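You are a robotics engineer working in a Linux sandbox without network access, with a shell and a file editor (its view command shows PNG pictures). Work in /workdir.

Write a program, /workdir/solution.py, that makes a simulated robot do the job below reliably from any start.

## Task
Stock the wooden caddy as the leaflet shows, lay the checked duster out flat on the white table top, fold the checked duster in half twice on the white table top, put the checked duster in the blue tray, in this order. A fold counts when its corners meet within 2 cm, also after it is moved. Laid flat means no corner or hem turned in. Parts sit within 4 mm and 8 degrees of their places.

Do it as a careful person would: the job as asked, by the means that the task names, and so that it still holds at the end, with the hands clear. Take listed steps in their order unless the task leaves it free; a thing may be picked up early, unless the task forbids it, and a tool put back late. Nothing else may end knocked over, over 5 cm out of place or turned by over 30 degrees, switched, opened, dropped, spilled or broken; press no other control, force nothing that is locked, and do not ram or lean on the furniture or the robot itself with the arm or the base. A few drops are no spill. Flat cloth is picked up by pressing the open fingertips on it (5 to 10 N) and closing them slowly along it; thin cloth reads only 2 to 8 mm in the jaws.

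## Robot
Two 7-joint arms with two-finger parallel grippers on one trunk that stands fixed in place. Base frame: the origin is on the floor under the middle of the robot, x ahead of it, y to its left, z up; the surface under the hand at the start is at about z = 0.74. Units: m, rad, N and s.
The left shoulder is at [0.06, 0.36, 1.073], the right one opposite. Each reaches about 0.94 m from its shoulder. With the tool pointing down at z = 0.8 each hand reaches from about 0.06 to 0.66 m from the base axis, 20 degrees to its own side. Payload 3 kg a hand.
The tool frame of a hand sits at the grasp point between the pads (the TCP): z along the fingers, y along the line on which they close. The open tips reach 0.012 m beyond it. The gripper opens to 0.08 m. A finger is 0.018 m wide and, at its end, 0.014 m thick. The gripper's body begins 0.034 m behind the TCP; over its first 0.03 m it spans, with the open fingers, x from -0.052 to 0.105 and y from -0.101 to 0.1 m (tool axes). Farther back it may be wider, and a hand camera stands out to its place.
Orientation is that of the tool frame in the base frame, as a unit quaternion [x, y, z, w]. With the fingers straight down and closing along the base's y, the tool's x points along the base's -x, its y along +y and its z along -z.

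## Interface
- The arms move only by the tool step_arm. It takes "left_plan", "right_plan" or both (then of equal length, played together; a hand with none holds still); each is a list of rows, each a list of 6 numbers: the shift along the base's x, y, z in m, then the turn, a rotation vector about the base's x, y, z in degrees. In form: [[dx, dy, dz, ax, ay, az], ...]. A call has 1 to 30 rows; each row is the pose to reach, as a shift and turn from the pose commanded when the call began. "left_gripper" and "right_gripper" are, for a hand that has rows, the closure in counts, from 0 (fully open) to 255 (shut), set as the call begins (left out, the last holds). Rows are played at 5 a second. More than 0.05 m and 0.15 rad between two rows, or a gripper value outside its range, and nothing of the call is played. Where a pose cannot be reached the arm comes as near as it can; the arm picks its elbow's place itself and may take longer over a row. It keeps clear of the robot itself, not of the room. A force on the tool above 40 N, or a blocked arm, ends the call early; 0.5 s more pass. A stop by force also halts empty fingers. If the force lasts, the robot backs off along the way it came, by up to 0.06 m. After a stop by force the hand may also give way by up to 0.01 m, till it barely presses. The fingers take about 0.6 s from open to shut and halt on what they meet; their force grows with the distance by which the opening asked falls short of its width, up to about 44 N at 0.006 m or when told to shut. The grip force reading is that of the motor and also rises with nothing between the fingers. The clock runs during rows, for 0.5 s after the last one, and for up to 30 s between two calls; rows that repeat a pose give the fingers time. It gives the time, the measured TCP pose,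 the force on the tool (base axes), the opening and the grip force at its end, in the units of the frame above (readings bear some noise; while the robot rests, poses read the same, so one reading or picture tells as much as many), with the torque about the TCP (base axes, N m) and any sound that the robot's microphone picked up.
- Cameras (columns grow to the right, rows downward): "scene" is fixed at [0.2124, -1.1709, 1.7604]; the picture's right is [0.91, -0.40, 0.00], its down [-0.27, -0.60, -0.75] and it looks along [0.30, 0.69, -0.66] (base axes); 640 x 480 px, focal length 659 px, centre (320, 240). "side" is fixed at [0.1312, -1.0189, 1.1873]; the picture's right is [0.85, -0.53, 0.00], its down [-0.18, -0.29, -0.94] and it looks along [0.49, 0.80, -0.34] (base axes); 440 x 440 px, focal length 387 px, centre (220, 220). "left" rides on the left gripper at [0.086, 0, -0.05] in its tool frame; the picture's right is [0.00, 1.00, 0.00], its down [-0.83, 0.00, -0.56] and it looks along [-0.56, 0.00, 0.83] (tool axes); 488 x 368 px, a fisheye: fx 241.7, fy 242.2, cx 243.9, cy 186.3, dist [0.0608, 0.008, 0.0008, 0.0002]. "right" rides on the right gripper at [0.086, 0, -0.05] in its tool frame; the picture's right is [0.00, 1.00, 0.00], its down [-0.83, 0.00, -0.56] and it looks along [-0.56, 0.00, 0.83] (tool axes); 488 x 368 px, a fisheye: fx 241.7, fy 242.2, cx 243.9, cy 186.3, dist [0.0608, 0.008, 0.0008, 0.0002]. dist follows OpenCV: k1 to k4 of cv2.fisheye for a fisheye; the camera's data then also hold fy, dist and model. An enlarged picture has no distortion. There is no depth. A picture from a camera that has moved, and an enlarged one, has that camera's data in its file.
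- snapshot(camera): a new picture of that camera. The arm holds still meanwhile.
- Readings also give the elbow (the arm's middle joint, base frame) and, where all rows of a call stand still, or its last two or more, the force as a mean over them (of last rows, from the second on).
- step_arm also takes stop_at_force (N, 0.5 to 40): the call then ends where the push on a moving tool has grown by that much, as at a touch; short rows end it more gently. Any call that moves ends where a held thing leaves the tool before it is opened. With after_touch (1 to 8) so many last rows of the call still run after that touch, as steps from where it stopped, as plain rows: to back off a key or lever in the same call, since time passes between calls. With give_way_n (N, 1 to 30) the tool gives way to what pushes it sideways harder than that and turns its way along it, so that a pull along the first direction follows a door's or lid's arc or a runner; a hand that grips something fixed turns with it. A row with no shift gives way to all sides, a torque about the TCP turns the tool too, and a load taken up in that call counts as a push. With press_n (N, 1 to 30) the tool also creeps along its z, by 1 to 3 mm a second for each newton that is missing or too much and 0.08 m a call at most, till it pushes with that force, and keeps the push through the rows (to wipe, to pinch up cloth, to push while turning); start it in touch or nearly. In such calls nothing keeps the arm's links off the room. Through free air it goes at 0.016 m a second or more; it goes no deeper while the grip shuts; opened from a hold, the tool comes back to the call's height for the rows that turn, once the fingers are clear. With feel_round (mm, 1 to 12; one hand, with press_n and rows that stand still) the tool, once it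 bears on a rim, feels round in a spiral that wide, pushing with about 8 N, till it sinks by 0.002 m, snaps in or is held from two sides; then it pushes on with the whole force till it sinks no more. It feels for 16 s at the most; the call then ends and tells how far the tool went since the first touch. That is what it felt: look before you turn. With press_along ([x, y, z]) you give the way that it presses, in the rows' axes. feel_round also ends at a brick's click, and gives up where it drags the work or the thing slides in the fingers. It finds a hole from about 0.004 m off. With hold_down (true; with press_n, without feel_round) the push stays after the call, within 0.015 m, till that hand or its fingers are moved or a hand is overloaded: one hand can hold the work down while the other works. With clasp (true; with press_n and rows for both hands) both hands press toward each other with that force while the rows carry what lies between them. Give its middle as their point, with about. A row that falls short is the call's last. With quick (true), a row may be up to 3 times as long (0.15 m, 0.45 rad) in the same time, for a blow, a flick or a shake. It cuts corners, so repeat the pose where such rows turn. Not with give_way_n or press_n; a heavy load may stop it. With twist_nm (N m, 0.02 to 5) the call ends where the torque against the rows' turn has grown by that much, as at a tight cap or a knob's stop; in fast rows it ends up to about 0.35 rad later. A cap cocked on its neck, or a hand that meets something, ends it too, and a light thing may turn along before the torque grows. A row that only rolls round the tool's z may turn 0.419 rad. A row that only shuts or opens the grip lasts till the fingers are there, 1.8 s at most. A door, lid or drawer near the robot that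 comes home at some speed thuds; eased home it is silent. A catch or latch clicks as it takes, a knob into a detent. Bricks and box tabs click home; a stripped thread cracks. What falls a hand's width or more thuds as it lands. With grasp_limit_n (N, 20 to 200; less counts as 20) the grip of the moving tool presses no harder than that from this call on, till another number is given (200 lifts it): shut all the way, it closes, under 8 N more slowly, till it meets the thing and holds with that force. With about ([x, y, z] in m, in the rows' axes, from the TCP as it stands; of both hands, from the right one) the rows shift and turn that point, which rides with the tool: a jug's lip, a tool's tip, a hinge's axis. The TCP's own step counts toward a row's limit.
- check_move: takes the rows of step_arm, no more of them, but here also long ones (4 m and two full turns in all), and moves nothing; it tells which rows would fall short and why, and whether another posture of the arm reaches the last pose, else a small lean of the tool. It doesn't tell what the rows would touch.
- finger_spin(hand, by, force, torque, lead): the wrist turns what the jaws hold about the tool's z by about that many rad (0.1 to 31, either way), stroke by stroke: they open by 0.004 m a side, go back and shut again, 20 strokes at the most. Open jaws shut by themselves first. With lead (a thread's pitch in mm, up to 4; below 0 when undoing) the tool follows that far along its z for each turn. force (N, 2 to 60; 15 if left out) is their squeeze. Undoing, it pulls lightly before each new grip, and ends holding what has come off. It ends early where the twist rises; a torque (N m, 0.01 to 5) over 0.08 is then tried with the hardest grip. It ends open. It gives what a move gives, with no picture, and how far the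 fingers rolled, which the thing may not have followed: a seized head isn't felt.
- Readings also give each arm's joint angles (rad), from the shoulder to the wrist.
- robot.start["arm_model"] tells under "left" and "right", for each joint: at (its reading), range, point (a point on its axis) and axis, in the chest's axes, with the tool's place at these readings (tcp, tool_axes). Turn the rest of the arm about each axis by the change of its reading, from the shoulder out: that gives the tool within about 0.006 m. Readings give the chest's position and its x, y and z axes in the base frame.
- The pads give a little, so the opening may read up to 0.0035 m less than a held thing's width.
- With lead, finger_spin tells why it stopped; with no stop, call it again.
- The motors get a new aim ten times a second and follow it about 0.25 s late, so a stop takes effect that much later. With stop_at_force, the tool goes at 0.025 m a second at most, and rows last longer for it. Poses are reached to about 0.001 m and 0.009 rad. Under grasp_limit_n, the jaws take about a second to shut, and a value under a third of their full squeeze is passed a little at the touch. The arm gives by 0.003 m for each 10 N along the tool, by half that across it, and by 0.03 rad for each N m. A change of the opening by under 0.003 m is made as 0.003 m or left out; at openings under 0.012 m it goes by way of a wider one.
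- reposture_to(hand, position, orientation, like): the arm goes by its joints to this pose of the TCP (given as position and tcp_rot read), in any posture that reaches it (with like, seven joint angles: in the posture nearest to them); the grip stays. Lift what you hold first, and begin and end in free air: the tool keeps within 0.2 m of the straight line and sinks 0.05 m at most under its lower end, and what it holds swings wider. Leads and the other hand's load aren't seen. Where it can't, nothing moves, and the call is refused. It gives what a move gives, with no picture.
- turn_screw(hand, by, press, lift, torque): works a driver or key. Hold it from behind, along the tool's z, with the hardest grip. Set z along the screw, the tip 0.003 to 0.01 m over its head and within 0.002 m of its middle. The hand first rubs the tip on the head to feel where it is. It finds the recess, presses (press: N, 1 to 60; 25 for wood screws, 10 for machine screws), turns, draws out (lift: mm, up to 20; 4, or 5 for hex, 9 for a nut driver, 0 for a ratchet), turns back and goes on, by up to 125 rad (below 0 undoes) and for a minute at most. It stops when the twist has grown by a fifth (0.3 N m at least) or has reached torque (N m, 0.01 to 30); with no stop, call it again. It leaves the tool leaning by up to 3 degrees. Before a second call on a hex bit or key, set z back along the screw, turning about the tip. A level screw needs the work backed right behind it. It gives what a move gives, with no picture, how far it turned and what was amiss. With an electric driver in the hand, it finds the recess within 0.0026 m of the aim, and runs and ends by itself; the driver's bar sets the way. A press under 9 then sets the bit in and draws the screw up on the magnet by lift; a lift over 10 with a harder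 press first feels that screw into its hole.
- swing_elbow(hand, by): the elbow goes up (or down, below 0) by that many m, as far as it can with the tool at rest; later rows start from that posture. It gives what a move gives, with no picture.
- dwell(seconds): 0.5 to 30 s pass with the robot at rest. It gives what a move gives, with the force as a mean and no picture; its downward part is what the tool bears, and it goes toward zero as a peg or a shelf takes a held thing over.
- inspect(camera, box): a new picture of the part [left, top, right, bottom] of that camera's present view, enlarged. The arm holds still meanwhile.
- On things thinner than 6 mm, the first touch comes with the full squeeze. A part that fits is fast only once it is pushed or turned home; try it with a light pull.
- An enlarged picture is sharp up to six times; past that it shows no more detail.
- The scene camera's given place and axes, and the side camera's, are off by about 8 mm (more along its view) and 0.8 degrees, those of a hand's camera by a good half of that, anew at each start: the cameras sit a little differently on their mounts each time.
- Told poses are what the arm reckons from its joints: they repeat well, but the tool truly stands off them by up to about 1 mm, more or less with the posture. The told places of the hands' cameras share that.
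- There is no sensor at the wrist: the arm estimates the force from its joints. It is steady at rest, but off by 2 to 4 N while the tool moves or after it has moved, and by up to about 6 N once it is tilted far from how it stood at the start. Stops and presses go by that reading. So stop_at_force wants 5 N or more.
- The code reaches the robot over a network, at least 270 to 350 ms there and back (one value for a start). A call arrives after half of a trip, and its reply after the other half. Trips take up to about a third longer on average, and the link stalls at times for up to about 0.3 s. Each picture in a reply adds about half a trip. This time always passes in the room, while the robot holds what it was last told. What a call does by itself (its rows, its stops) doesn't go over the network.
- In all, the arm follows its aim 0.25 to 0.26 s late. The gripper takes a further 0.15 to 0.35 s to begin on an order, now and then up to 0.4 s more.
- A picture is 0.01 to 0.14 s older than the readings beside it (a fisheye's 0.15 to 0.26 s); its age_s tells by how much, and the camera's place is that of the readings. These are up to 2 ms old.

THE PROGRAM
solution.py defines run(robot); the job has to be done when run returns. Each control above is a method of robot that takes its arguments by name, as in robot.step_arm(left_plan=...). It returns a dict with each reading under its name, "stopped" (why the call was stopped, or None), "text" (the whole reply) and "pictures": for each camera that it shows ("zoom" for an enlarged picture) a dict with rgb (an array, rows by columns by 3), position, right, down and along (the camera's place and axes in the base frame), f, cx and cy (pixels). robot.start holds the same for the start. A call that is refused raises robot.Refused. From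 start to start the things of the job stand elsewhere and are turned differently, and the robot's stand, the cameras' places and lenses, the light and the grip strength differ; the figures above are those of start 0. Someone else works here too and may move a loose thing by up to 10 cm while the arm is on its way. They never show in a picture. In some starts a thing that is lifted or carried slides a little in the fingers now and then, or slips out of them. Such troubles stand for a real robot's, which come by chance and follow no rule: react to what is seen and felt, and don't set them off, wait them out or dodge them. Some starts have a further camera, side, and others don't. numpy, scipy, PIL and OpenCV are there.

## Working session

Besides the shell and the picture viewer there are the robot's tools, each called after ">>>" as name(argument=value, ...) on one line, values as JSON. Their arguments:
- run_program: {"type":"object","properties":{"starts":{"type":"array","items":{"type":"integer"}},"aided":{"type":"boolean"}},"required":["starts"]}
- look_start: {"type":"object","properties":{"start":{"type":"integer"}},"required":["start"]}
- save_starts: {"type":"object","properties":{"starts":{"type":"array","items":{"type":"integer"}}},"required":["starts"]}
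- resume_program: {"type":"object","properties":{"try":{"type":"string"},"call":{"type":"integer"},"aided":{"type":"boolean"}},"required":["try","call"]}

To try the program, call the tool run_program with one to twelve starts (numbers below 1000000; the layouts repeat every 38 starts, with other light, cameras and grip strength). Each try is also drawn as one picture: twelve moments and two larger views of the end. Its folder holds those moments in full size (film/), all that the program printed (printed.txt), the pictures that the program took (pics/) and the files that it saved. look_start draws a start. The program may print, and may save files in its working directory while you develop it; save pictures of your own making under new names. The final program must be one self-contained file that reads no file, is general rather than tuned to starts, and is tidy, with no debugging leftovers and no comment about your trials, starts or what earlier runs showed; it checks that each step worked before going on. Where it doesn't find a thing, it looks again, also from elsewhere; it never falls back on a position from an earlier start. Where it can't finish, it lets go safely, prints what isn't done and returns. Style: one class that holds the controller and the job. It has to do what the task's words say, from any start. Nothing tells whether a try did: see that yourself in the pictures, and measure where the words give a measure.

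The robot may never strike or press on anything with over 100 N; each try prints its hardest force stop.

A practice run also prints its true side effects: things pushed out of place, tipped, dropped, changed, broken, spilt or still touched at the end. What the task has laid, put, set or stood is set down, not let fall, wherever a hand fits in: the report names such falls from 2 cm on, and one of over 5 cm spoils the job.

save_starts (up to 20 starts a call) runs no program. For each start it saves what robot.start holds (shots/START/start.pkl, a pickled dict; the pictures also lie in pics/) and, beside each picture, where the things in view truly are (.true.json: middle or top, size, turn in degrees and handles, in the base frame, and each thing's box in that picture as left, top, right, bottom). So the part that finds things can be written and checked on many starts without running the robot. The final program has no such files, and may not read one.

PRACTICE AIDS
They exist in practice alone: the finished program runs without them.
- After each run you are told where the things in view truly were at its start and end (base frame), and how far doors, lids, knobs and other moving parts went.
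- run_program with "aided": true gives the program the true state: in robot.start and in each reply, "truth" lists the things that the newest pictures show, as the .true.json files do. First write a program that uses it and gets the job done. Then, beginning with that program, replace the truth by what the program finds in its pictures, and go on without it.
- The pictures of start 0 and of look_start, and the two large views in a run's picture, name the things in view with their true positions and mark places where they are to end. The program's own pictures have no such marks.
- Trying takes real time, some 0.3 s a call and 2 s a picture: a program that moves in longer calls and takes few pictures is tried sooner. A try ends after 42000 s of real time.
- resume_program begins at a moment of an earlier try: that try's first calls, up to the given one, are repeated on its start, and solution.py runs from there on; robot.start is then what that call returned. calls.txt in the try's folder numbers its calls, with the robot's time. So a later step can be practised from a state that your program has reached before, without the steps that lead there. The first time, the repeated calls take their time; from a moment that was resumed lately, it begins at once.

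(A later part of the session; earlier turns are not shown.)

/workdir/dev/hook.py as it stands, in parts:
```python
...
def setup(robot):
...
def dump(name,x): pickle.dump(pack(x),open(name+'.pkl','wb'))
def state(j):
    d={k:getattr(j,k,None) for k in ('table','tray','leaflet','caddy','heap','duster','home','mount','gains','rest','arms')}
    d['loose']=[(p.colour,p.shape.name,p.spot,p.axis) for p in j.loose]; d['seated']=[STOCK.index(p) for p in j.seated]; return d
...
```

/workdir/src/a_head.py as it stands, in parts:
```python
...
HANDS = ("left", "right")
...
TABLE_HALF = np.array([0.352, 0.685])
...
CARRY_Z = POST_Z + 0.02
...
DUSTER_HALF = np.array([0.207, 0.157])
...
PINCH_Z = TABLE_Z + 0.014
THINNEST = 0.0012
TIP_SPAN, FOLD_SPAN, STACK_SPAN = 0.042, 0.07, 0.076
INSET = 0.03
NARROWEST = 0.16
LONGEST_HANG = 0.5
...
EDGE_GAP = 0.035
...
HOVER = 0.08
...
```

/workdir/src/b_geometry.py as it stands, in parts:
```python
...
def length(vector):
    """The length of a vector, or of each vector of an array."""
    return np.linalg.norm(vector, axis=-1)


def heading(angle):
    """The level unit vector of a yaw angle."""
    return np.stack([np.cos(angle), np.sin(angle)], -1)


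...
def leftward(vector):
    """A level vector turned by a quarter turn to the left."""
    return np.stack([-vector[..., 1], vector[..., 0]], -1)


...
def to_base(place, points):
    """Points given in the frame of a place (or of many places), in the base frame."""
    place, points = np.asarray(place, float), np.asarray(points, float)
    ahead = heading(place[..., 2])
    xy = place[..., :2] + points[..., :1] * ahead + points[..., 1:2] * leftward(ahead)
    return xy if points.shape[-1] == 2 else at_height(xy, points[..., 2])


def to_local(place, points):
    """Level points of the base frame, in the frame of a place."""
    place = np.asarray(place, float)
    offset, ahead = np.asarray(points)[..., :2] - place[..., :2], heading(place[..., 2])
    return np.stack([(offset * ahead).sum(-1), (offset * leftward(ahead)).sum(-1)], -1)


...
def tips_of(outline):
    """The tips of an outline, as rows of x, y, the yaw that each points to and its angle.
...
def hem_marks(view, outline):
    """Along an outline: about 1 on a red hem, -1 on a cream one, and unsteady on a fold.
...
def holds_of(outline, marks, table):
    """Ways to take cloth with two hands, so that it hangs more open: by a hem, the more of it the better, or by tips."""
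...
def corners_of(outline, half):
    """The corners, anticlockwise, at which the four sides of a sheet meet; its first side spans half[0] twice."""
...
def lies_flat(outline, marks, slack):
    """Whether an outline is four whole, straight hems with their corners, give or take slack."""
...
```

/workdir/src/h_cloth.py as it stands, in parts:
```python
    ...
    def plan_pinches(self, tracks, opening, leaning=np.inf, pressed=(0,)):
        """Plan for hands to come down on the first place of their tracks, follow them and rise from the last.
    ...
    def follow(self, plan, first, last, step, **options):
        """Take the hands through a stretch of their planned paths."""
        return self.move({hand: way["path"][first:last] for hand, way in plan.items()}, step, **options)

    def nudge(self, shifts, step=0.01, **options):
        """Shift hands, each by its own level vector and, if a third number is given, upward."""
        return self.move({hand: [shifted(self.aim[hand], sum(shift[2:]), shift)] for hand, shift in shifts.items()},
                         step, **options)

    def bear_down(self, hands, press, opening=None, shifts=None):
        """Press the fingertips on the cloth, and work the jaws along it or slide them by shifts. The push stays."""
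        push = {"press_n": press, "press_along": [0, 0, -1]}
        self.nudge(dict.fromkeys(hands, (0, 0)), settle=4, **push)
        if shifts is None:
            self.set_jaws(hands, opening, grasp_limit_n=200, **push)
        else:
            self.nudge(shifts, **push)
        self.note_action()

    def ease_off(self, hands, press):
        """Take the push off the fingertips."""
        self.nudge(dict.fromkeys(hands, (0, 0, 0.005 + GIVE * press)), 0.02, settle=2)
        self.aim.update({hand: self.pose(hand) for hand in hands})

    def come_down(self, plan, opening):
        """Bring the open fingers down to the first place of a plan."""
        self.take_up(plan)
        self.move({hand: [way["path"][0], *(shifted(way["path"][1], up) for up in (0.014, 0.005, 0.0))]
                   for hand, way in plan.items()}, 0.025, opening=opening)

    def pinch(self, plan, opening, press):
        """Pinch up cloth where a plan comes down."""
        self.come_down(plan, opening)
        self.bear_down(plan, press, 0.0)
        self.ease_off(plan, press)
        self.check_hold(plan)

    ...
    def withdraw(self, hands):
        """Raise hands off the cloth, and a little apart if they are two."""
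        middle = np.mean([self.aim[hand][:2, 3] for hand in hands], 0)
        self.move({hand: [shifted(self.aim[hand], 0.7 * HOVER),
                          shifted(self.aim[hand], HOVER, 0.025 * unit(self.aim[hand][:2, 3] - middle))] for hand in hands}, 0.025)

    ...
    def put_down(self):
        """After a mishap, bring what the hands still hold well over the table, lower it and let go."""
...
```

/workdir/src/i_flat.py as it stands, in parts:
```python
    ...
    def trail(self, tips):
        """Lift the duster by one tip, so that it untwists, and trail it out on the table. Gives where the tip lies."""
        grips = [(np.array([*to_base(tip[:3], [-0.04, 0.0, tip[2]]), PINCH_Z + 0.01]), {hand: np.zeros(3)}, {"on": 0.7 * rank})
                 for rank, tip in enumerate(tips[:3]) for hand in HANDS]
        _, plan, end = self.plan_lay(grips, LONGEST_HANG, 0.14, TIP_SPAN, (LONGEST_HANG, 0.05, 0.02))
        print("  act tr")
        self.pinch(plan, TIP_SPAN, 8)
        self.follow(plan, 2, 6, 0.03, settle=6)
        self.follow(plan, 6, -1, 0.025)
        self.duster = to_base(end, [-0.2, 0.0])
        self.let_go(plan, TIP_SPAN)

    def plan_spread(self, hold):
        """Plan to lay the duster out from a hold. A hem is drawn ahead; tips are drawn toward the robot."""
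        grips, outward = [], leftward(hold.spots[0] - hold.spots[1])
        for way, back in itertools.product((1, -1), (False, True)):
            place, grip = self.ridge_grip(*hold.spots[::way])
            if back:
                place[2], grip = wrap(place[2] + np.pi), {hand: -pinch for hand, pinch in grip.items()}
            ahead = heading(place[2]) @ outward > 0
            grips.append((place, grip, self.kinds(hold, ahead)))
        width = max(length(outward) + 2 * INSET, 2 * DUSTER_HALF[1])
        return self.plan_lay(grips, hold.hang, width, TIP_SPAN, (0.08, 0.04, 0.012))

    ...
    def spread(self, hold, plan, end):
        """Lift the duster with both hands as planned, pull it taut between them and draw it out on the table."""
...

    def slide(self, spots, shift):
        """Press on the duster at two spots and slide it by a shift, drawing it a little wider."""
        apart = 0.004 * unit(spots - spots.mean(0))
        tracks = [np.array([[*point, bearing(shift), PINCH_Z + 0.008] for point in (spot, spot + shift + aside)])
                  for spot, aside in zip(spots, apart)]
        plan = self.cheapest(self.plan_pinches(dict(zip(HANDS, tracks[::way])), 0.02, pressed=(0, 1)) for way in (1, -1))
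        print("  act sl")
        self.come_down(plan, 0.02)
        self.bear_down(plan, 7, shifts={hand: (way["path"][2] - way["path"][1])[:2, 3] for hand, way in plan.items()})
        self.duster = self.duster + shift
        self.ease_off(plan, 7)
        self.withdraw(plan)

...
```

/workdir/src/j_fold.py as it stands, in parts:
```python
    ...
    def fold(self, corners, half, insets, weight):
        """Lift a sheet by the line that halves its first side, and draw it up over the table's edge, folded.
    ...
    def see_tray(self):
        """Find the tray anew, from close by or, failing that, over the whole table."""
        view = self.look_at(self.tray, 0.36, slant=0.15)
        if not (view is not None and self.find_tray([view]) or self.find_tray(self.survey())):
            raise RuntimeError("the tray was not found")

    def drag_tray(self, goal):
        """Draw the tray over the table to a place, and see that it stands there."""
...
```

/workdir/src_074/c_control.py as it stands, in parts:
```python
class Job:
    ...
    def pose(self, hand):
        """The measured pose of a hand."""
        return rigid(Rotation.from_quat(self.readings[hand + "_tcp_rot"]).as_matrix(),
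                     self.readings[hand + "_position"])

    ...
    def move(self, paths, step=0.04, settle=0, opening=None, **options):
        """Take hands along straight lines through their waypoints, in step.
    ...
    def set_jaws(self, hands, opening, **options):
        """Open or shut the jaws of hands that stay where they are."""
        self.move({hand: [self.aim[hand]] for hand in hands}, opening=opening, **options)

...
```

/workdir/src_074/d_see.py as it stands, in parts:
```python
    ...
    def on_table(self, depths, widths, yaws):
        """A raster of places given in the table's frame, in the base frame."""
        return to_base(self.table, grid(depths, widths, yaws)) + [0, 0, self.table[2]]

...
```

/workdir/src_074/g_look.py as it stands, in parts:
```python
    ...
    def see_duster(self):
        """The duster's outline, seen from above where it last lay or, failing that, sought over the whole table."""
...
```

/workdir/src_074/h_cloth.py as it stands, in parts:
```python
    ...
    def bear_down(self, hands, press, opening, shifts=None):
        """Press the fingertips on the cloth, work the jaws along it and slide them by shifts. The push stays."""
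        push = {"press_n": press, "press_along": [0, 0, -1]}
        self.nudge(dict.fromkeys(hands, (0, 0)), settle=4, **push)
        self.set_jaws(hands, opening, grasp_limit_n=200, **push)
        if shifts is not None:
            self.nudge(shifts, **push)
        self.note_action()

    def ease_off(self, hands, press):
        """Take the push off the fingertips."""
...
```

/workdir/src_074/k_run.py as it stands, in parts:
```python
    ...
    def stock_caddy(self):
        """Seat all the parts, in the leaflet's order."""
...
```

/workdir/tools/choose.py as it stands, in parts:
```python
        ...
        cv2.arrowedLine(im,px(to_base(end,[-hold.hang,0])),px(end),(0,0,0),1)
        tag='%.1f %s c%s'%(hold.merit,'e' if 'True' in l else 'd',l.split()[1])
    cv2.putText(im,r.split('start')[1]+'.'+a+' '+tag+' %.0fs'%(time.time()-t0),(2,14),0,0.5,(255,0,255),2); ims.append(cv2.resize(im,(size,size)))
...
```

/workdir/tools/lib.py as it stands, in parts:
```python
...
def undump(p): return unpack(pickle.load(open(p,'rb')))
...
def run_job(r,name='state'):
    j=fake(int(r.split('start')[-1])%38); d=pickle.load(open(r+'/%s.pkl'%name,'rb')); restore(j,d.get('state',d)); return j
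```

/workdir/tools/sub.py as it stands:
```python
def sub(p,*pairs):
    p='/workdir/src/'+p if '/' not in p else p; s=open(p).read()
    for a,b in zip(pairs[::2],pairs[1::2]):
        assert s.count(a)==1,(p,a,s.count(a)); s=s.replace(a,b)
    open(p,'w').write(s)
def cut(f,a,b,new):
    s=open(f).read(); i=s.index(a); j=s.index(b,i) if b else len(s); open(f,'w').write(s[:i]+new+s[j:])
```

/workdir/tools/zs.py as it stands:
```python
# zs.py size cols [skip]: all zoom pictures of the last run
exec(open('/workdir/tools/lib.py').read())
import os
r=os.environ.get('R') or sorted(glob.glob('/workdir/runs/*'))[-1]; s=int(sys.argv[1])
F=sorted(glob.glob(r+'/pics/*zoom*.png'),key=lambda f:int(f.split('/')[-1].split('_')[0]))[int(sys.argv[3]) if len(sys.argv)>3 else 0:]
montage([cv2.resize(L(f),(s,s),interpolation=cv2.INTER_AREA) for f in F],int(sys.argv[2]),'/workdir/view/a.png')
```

>>> resume_program(try="075_start3", call=338, aided=true)

```text
start 3: the program ran to its end; ended at 1029 s after 155 calls; force stops 0; side effects: none; picture: runs/077_start3/film.png
truly, at the start (base frame, m): wooden caddy middle [0.77, 0.295, 0.78], turned -77.0 degrees; white sleeving spool middle [0.597, 0.316, 0.762], turned 39.0 degrees; red sleeving spool middle [0.595, 0.246, 0.762], turned -169.0 degrees; yellow sleeving spool middle [0.52, 0.25, 0.762], turned -145.0 degrees; green sleeving spool middle [0.514, 0.089, 0.762], turned 141.0 degrees; blue terminal pot middle [0.473, 0.459, 0.764], turned -149.0 degrees; red terminal pot middle [0.566, 0.536, 0.764], turned -137.0 degrees; yellow terminal pot middle [0.776, 0.52, 0.764], turned -85.0 degrees; amber tape roll middle [0.511, 0.367, 0.749], turned 25.0 degrees; amber tape roll middle [0.706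, 0.097, 0.749], turned -170.0 degrees; amber tape roll middle [0.599, 0.428, 0.749], turned -87.0 degrees; checked duster middle [0.78, -0.117, 0.768], its own corners [[0.665, -0.076, 0.752], [0.767, -0.114, 0.741], [0.893, -0.146, 0.741], [0.738, -0.144, 0.782]], 15% lying open; white table top top [0.8, -0.071, 0.74], turned -86.0 degrees; tray top [0.686, -0.467, 0.744], turned -56.0 degrees; blue tray middle [0.686, -0.467, 0.757], turned -56.0 degrees
truly, at the end (base frame, m): wooden caddy middle [0.773, 0.296, 0.78], turned -80.0 degrees; white sleeving spool middle [0.792, 0.393, 0.78], turned 46.0 degrees; red sleeving spool middle [0.802, 0.332, 0.78], turned -162.0 degrees; yellow sleeving spool middle [0.813, 0.271, 0.78], turned -79.0 degrees; green sleeving spool middle [0.824, 0.211, 0.78], turned 158.0 degrees; blue terminal pot middle [0.73, 0.382, 0.77], turned -179.0 degrees; red terminal pot middle [0.739, 0.328, 0.77], turned -158.0 degrees; yellow terminal pot middle [0.748, 0.272, 0.77], turned -124.0 degrees; amber tape roll middle [0.757, 0.205, 0.786], turned 12.0 degrees; amber tape roll middle [0.757, 0.203, 0.767], turned 140.0 degrees; amber tape roll middle [0.758, 0.206, 0.805], turned -110.0 degrees; checked duster middle [0.625, -0.148, 0.742], its own corners [[0.547, 0.022, 0.741], [0.511, -0.288, 0.744], [0.507, -0.285, 0.749], [0.544, 0.021, 0.743]], 50% lying open; white table top top [0.8, -0.071, 0.74], turned -86.0 degrees; tray top [0.684, -0.619, 0.744], turned -86.0 degrees
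```

```bash
cd /workdir; grep -v "^#\|MOVED" runs/077*/log.txt | cut -c1-200; python3 tools/zs.py 250 6 1
```

```text
  DUSTER 1 [[0.459, 0.047], [0.774, 0.046], [0.778, -0.366], [0.465, -0.366]] adj [315. 412. 313. 413.] 0.749 1.0
  lay 0.93 left right [ 0.6971 -0.1382  0.061 ] in inf 0.9
  FOLD s40 p8 | s 3,-4 2,-6 | p 1,-5 3,-5 w3,3 | h 1,0 1,-2 | l 1,-3 2,-2 | e -1,-3 1,-2 max 317
  DUSTER 2 [[0.499, 0.009], [0.521, -0.304], [0.519, -0.308], [0.497, 0.006]] adj [314.   9. 315.   4.] 0.75 0.51
  excess [5.0121 3.5391 4.442  5.1634]
  DUSTER 3 [[0.499, 0.009], [0.521, -0.304], [0.519, -0.308], [0.497, 0.006]] adj [314.   9. 315.   4.] 0.75 0.51
  TENT s72 p16 start [w313 m4 l0] [w314 m-1 l0] tent [w222 m14 l4] [w213 m4 l4] [0.0048, 0.0037] l near
  DUSTER 4 [[0.501, 0.011], [0.52, -0.304], [0.518, -0.306], [0.498, 0.005]] adj [316.   8. 312.   7.] 0.751 0.51
  TENT s72 p10 start [w315 m3 l-4] [w311 m-4 l-5] tent [w217 m11 l-1] [w212 m2 l0] [0.0037, 0.0041] l near
  DUSTER 5 [[0.502, 0.014], [0.518, -0.301], [0.516, -0.303], [0.5, 0.009]] adj [315.   8. 313.   5.] 0.751 0.51
  TENT s50 p18 start [w315 m4 l-4] [w312 m-2 l-4] tent [w255 m6 l11] [w251 m-1 l8] [0.003, 0.0026] l near
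  DUSTER 6 [[0.52, 0.014], [0.519, -0.299], [0.512, -0.296], [0.516, 0.014]] adj [313.   9. 310.   4.] 0.754 0.5
  TENT s40 p18 start [w312 m-2 l-13] [w309 m0 l-10] tent [w243 m1 l-5] [w239 m4 l0] [0.0041, 0.003] l near
  DUSTER 7 [[0.53, 0.019], [0.516, -0.295], [0.51, -0.292], [0.528, 0.017]] adj [314.   9. 310.   3.] 0.754 0.5
  TENT s40 p10 start [w314 m0 l-13] [w309 m0 l-8] tent [w243 m1 l-5] [w238 m4 l-2] [0.0037, 0.0033] l near
  DUSTER 8 [[0.547, 0.022], [0.511, -0.288], [0.507, -0.285], [0.544, 0.021]] adj [312.   7. 308.   4.] 0.753 0.5
```

View /workdir/view/a.png

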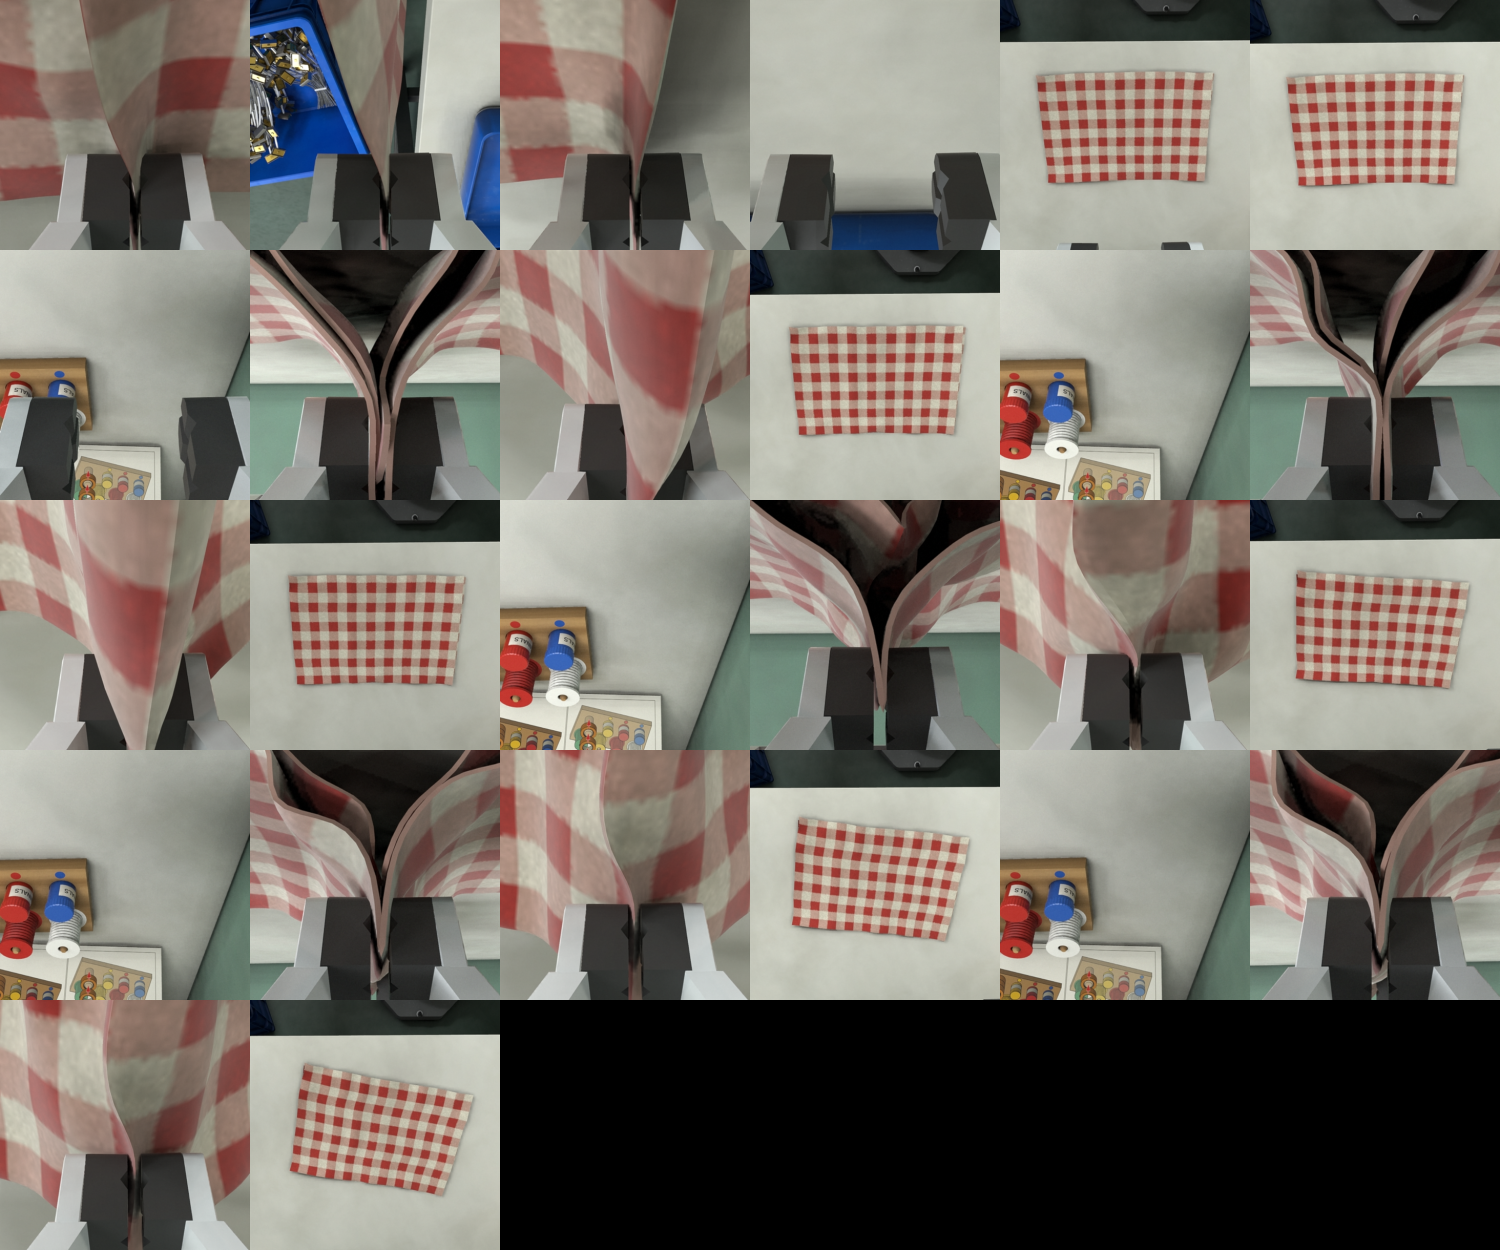

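```bash
cd /workdir && python3 - <<'E'
exec(open('tools/sub.py').read())
sub('a_head.py','INSET = 0.03\n','INSET = 0.031\n')
sub('c_control.py','''that stay where they are."""
        self.move(''','''that stay where they are. Returns whether a touch cut that short."""
        return self.move(''')
sub('h_cloth.py','''        if shifts is None:
            self.set_jaws(hands, opening, grasp_limit_n=200, **push)
        else:
            self.nudge(shifts, **push)
''','''        if shifts is not None:
            self.nudge(shifts, **push)
        elif self.set_jaws(hands, opening, grasp_limit_n=200, **push):
            self.set_jaws(hands, opening)
''')
sub('i_flat.py','''            ahead = heading(place[2]) @ outward > 0
            grips.append((place, grip, self.kinds(hold, ahead)))''','''            grips.append((place, grip, {"out": 0.0, "in": 5.0, "on": 7.0} if hold.whole else {"in": 0.0, "on": 2.0}))''',
'''A hem is drawn ahead; tips are drawn toward the robot."""
        grips, outward = [], leftward(hold.spots[0] - hold.spots[1])''','''A whole hem is let go beyond the edge, where it cannot turn in."""
        grips = []''','length(outward) + 2 * INSET','length(hold.spots[0] - hold.spots[1]) + 2 * INSET',
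'''        self.pinch(plan, TIP_SPAN, 8)
        self.follow(plan, 2, 6, 0.03, settle=2)''','''        self.pinch(plan, self.hem_span if hold.merit > 1.45 else TIP_SPAN, 8)
        self.follow(plan, 2, 6, 0.03, settle=2)''')
cut('src/i_flat.py','    def slide',None,'''    def plan_slide(self, outline):
        """If the duster hangs open over the table's edge, a plan to press on its far corners and slide it in."""
        depths, widths = (to_local(self.table, outline) + [TABLE_HALF[0], 0.0]).T
        for back in (0.06, 0.1, 0.14) if depths.min() < 0.006 and depths.max() > 0.18 else ():
            across = widths[np.abs(depths.max() - back - depths) < 0.02]
            if np.ptp(across) > 0.29:
                tracks, full = [], 2 * DUSTER_HALF[int(np.ptp(across) > 0.34)]
                for side in (1, -1):
                    along = (across.min() + across.max()) / 2 + side * max(np.ptp(across) / 2 - 0.045, 0.125)
                    shift = np.clip(full + EDGE_GAP - depths[np.abs(widths - along) < 0.02].max(), 0.02, 0.1)
                    rows = np.array([[0.0, 0.0, 0.0], [shift, 0.004 * side, 0.0]]) + [depths.max() - back - TABLE_HALF[0], along, self.table[2]]
                    tracks.append(np.c_[to_base(self.table, rows), [PINCH_Z + 0.008] * 2])
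                plan = self.plan_pinches(dict(zip(HANDS, tracks)), SLIDE_SPAN, pressed=(0, 1))
                if plan:
                    return plan
        return None

    def slide(self, plan):
        """Press the fingertips on the duster and slide it as planned."""
        print("  act sl")
        self.come_down(plan, SLIDE_SPAN)
        self.bear_down(plan, 8, shifts={hand: (way["path"][2] - way["path"][1])[:2, 3] for hand, way in plan.items()})
        self.ease_off(plan, 8)
        self.withdraw(plan)

    def open_up(self, outline, marks, held):
        """Lift the duster and lay it down more open. What hung free the last time is better than the spots held."""
        def stale(spots):
            return sum(length(spots - spot).min() < 0.07 for spot in held)

        best, most = None, 0.3
        holds = [hold._replace(merit=hold.merit - 0.16 * stale(hold.spots) ** 2) for hold in holds_of(outline, marks, self.table)]
        print("  holds", *["%.2f%s" % (hold.merit, "W" * int(hold.whole)) for hold in holds])
        for hold in sorted(holds, key=lambda hold: -hold.merit):
            if hold.merit > most + 0.1:
                with suppress(RuntimeError):
                    cost, *how = self.plan_spread(hold)
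                    if hold.merit - 0.08 * cost > most:
                        best, most = (hold, *how), hold.merit - 0.08 * cost
        if best is not None:
            self.spread(*best)
        else:
            self.trail(sorted(tips_of(outline), key=lambda tip: tip[3] + stale(tip[:2]) - 10 * length(tip[:2] - self.duster)))

    def lay_flat(self):
        """Open the duster up till it lies flat. Gives its corners."""
        held = []
        for attempt in range(self.rounds):
            outline = self.see_duster()
            marks, inward = hem_marks(self.duster_view, outline), self.plan_slide(outline)
            if not inward and lies_flat(outline, marks, 0.0005 * max(attempt - 8, 0)):
                print("  flat True")
                return corners_of(outline, DUSTER_HALF)
            try:
                if inward:
                    self.slide(inward)
                else:
                    self.open_up(outline, marks, held)
            except RuntimeError as trouble:
                print(f"Trouble in laying the duster out: {trouble}")
                self.put_down()
            held = [pose[:2, 3] for pose in self.aim.values() if pose[2, 3] < CARRY_Z + HOVER and not inward]
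        raise RuntimeError("it would not lie flat")
''')
sub('a_head.py','TIP_SPAN, FOLD_SPAN, STACK_SPAN = 0.042, 0.07, 0.076','SLIDE_SPAN, TIP_SPAN, FOLD_SPAN, STACK_SPAN = 0.02, 0.042, 0.07, 0.076')
sub('tools/hist.py',"""'e' if 'True' in l else 'd'""","""l.split()[-3][:2]""")
E
cat > dev/f4.py <<'E'
class Enough(Exception): pass
def run(robot):
    job=setup(robot); rng=np.random.default_rng(int(abs(robot.start['left_position'][0])*1e4)); job.hem_span=rng.choice([0.031,0.042]); print('HEMSPAN',job.hem_span)
    note=job.note_duster; job.rounds=30
    def counted(*a):
        note(*a)
        if job.ndust>=15 and not job.folding: raise Enough
    job.note_duster=counted; job.folding=False
    try:
        job.stock_caddy(); print('STAGE stocked',job.ncall); dump('stocked',state(job))
        job.heap=[]; job.see_tray(); job.home=job.tray; job.drag_tray(job.on_table([-0.15], [-0.54], [0.0])[0])
        for k in range(9):
            try:
                job.folding=False; C=job.lay_flat(); print('STAGE flat',job.ndust); job.folding=True
                job.span,job.press=0.04,8
                C=job.fold(C, DUSTER_HALF[::-1] / [1, 2], (0.022, 0.022), 0.0)
                job.span,job.press=[(0.04,12),(0.072,12)][rng.integers(2)]
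                C=job.fold(C, DUSTER_HALF / 2, (0.015, 0.036), 0.0)
            except RuntimeError as e: print('Trouble',e); job.put_down()
    except Enough: pass
    except Exception: traceback.print_exc(file=sys.stdout)
    dump('state',state(job))
E
cat > /tmp/t.py <<'E'
exec(open('/workdir/tools/lib.py').read())
r='/workdir/runs/075_start3'
for k in range(1,10):
    d=undump(r+'/dust%02d.pkl'%k); O=d['outline']; job=run_job(r,'dust%02d'%k); p=job.plan_slide(O)
    print(k,p and [(w['path'][2]-w['path'][1])[:2,3] for w in p.values()],lies_flat(O,hem_marks(d['views'][-1],O),0))
for r,k in (('074_start9',6),('074_start3',8),('074_start5',8),('074_start6',10),('074_start2',4)):
    d=undump('/workdir/runs/%s/dust%02d.pkl'%(r,k)); O=d['outline']; print(r,lies_flat(O,hem_marks(d['views'][-1],O),0))
E
python3 /tmp/t.py; sed -i "s/'e' if 'True' in l else 'd'/l.split()[-3]/" tools/choose.py; python3 tools/choose.py 5 300 074_start13 2 3 074_start0 2 3 4 7 074_start7 3 7 074_start12 3 8 074_start8 2 3 8 074_start2 4 5 074_start4 3 4 074_start5 3 5 074_start6 3
```

```text
  lies [  1.  -8.   3. -22.   8.  18.] [ 0.3  -0.96 -0.93  0.78]
1 None False
  lies [  0. -88.   2. -69.   8.   5.] [ 0.48 -0.93  0.89  0.89]
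2 [array([0.0996, 0.0101]), array([0.1001, 0.0021])] False
  lies [5. 4. 8. 3. 8. 4.] [-1.01 -1.    0.85  0.91]
3 [array([0.0197, 0.0052]), array([ 0.0322, -0.002 ])] True
  lies [ -0. -56.   5. -54.   8.   5.] [ 0.16 -0.98  0.88  0.93]
4 [array([0.0996, 0.0101]), array([0.1001, 0.0021])] False
  lies [2. 5. 8. 3. 8. 3.] [-1.01 -0.99  0.85  0.91]
5 [array([0.0289, 0.0058]), array([ 0.0202, -0.0028])] True
  lies [ -2. -73.   5. -72.   8.   3.] [ 0.48 -0.98 -0.94  0.87]
6 [array([0.0996, 0.0101]), array([0.1001, 0.0021])] False
  lies [ 0.  6. 10.  3.  9.  3.] [ 0.99 -0.99 -0.93  0.9 ]
7 None True
  lies [  1. -58.   4. -56.  11.   8.] [ 0.19 -0.96 -0.91  0.85]
8 [array([0.0996, 0.0101]), array([0.1001, 0.0021])] False
  lies [2. 4. 8. 4. 8. 4.] [ 1.   -1.   -0.92  0.89]
9 [array([0.0303, 0.0059]), array([ 0.0202, -0.0028])] True
  lies [ 2. -1.  5. -5.  9.  6.] [ 1.02 -0.85 -0.9   0.9 ]
074_start9 True
  lies [  1.   3.  13. -11.  12.   5.] [ 1.06 -1.01 -0.89  0.86]
074_start3 False
  lies [ 5. -1.  7.  0. 17.  5.] [ 1.01  0.89 -0.9  -0.98]
074_start5 False
  lies [12. -1.  2. -5. 38. 24.] [ 0.99  0.89 -0.87 -0.84]
074_start6 False
  lies [-6. -4. -5.  0. 11. 10.] [-0.95  0.82  1.09 -0.  ]
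074_start2 False
```

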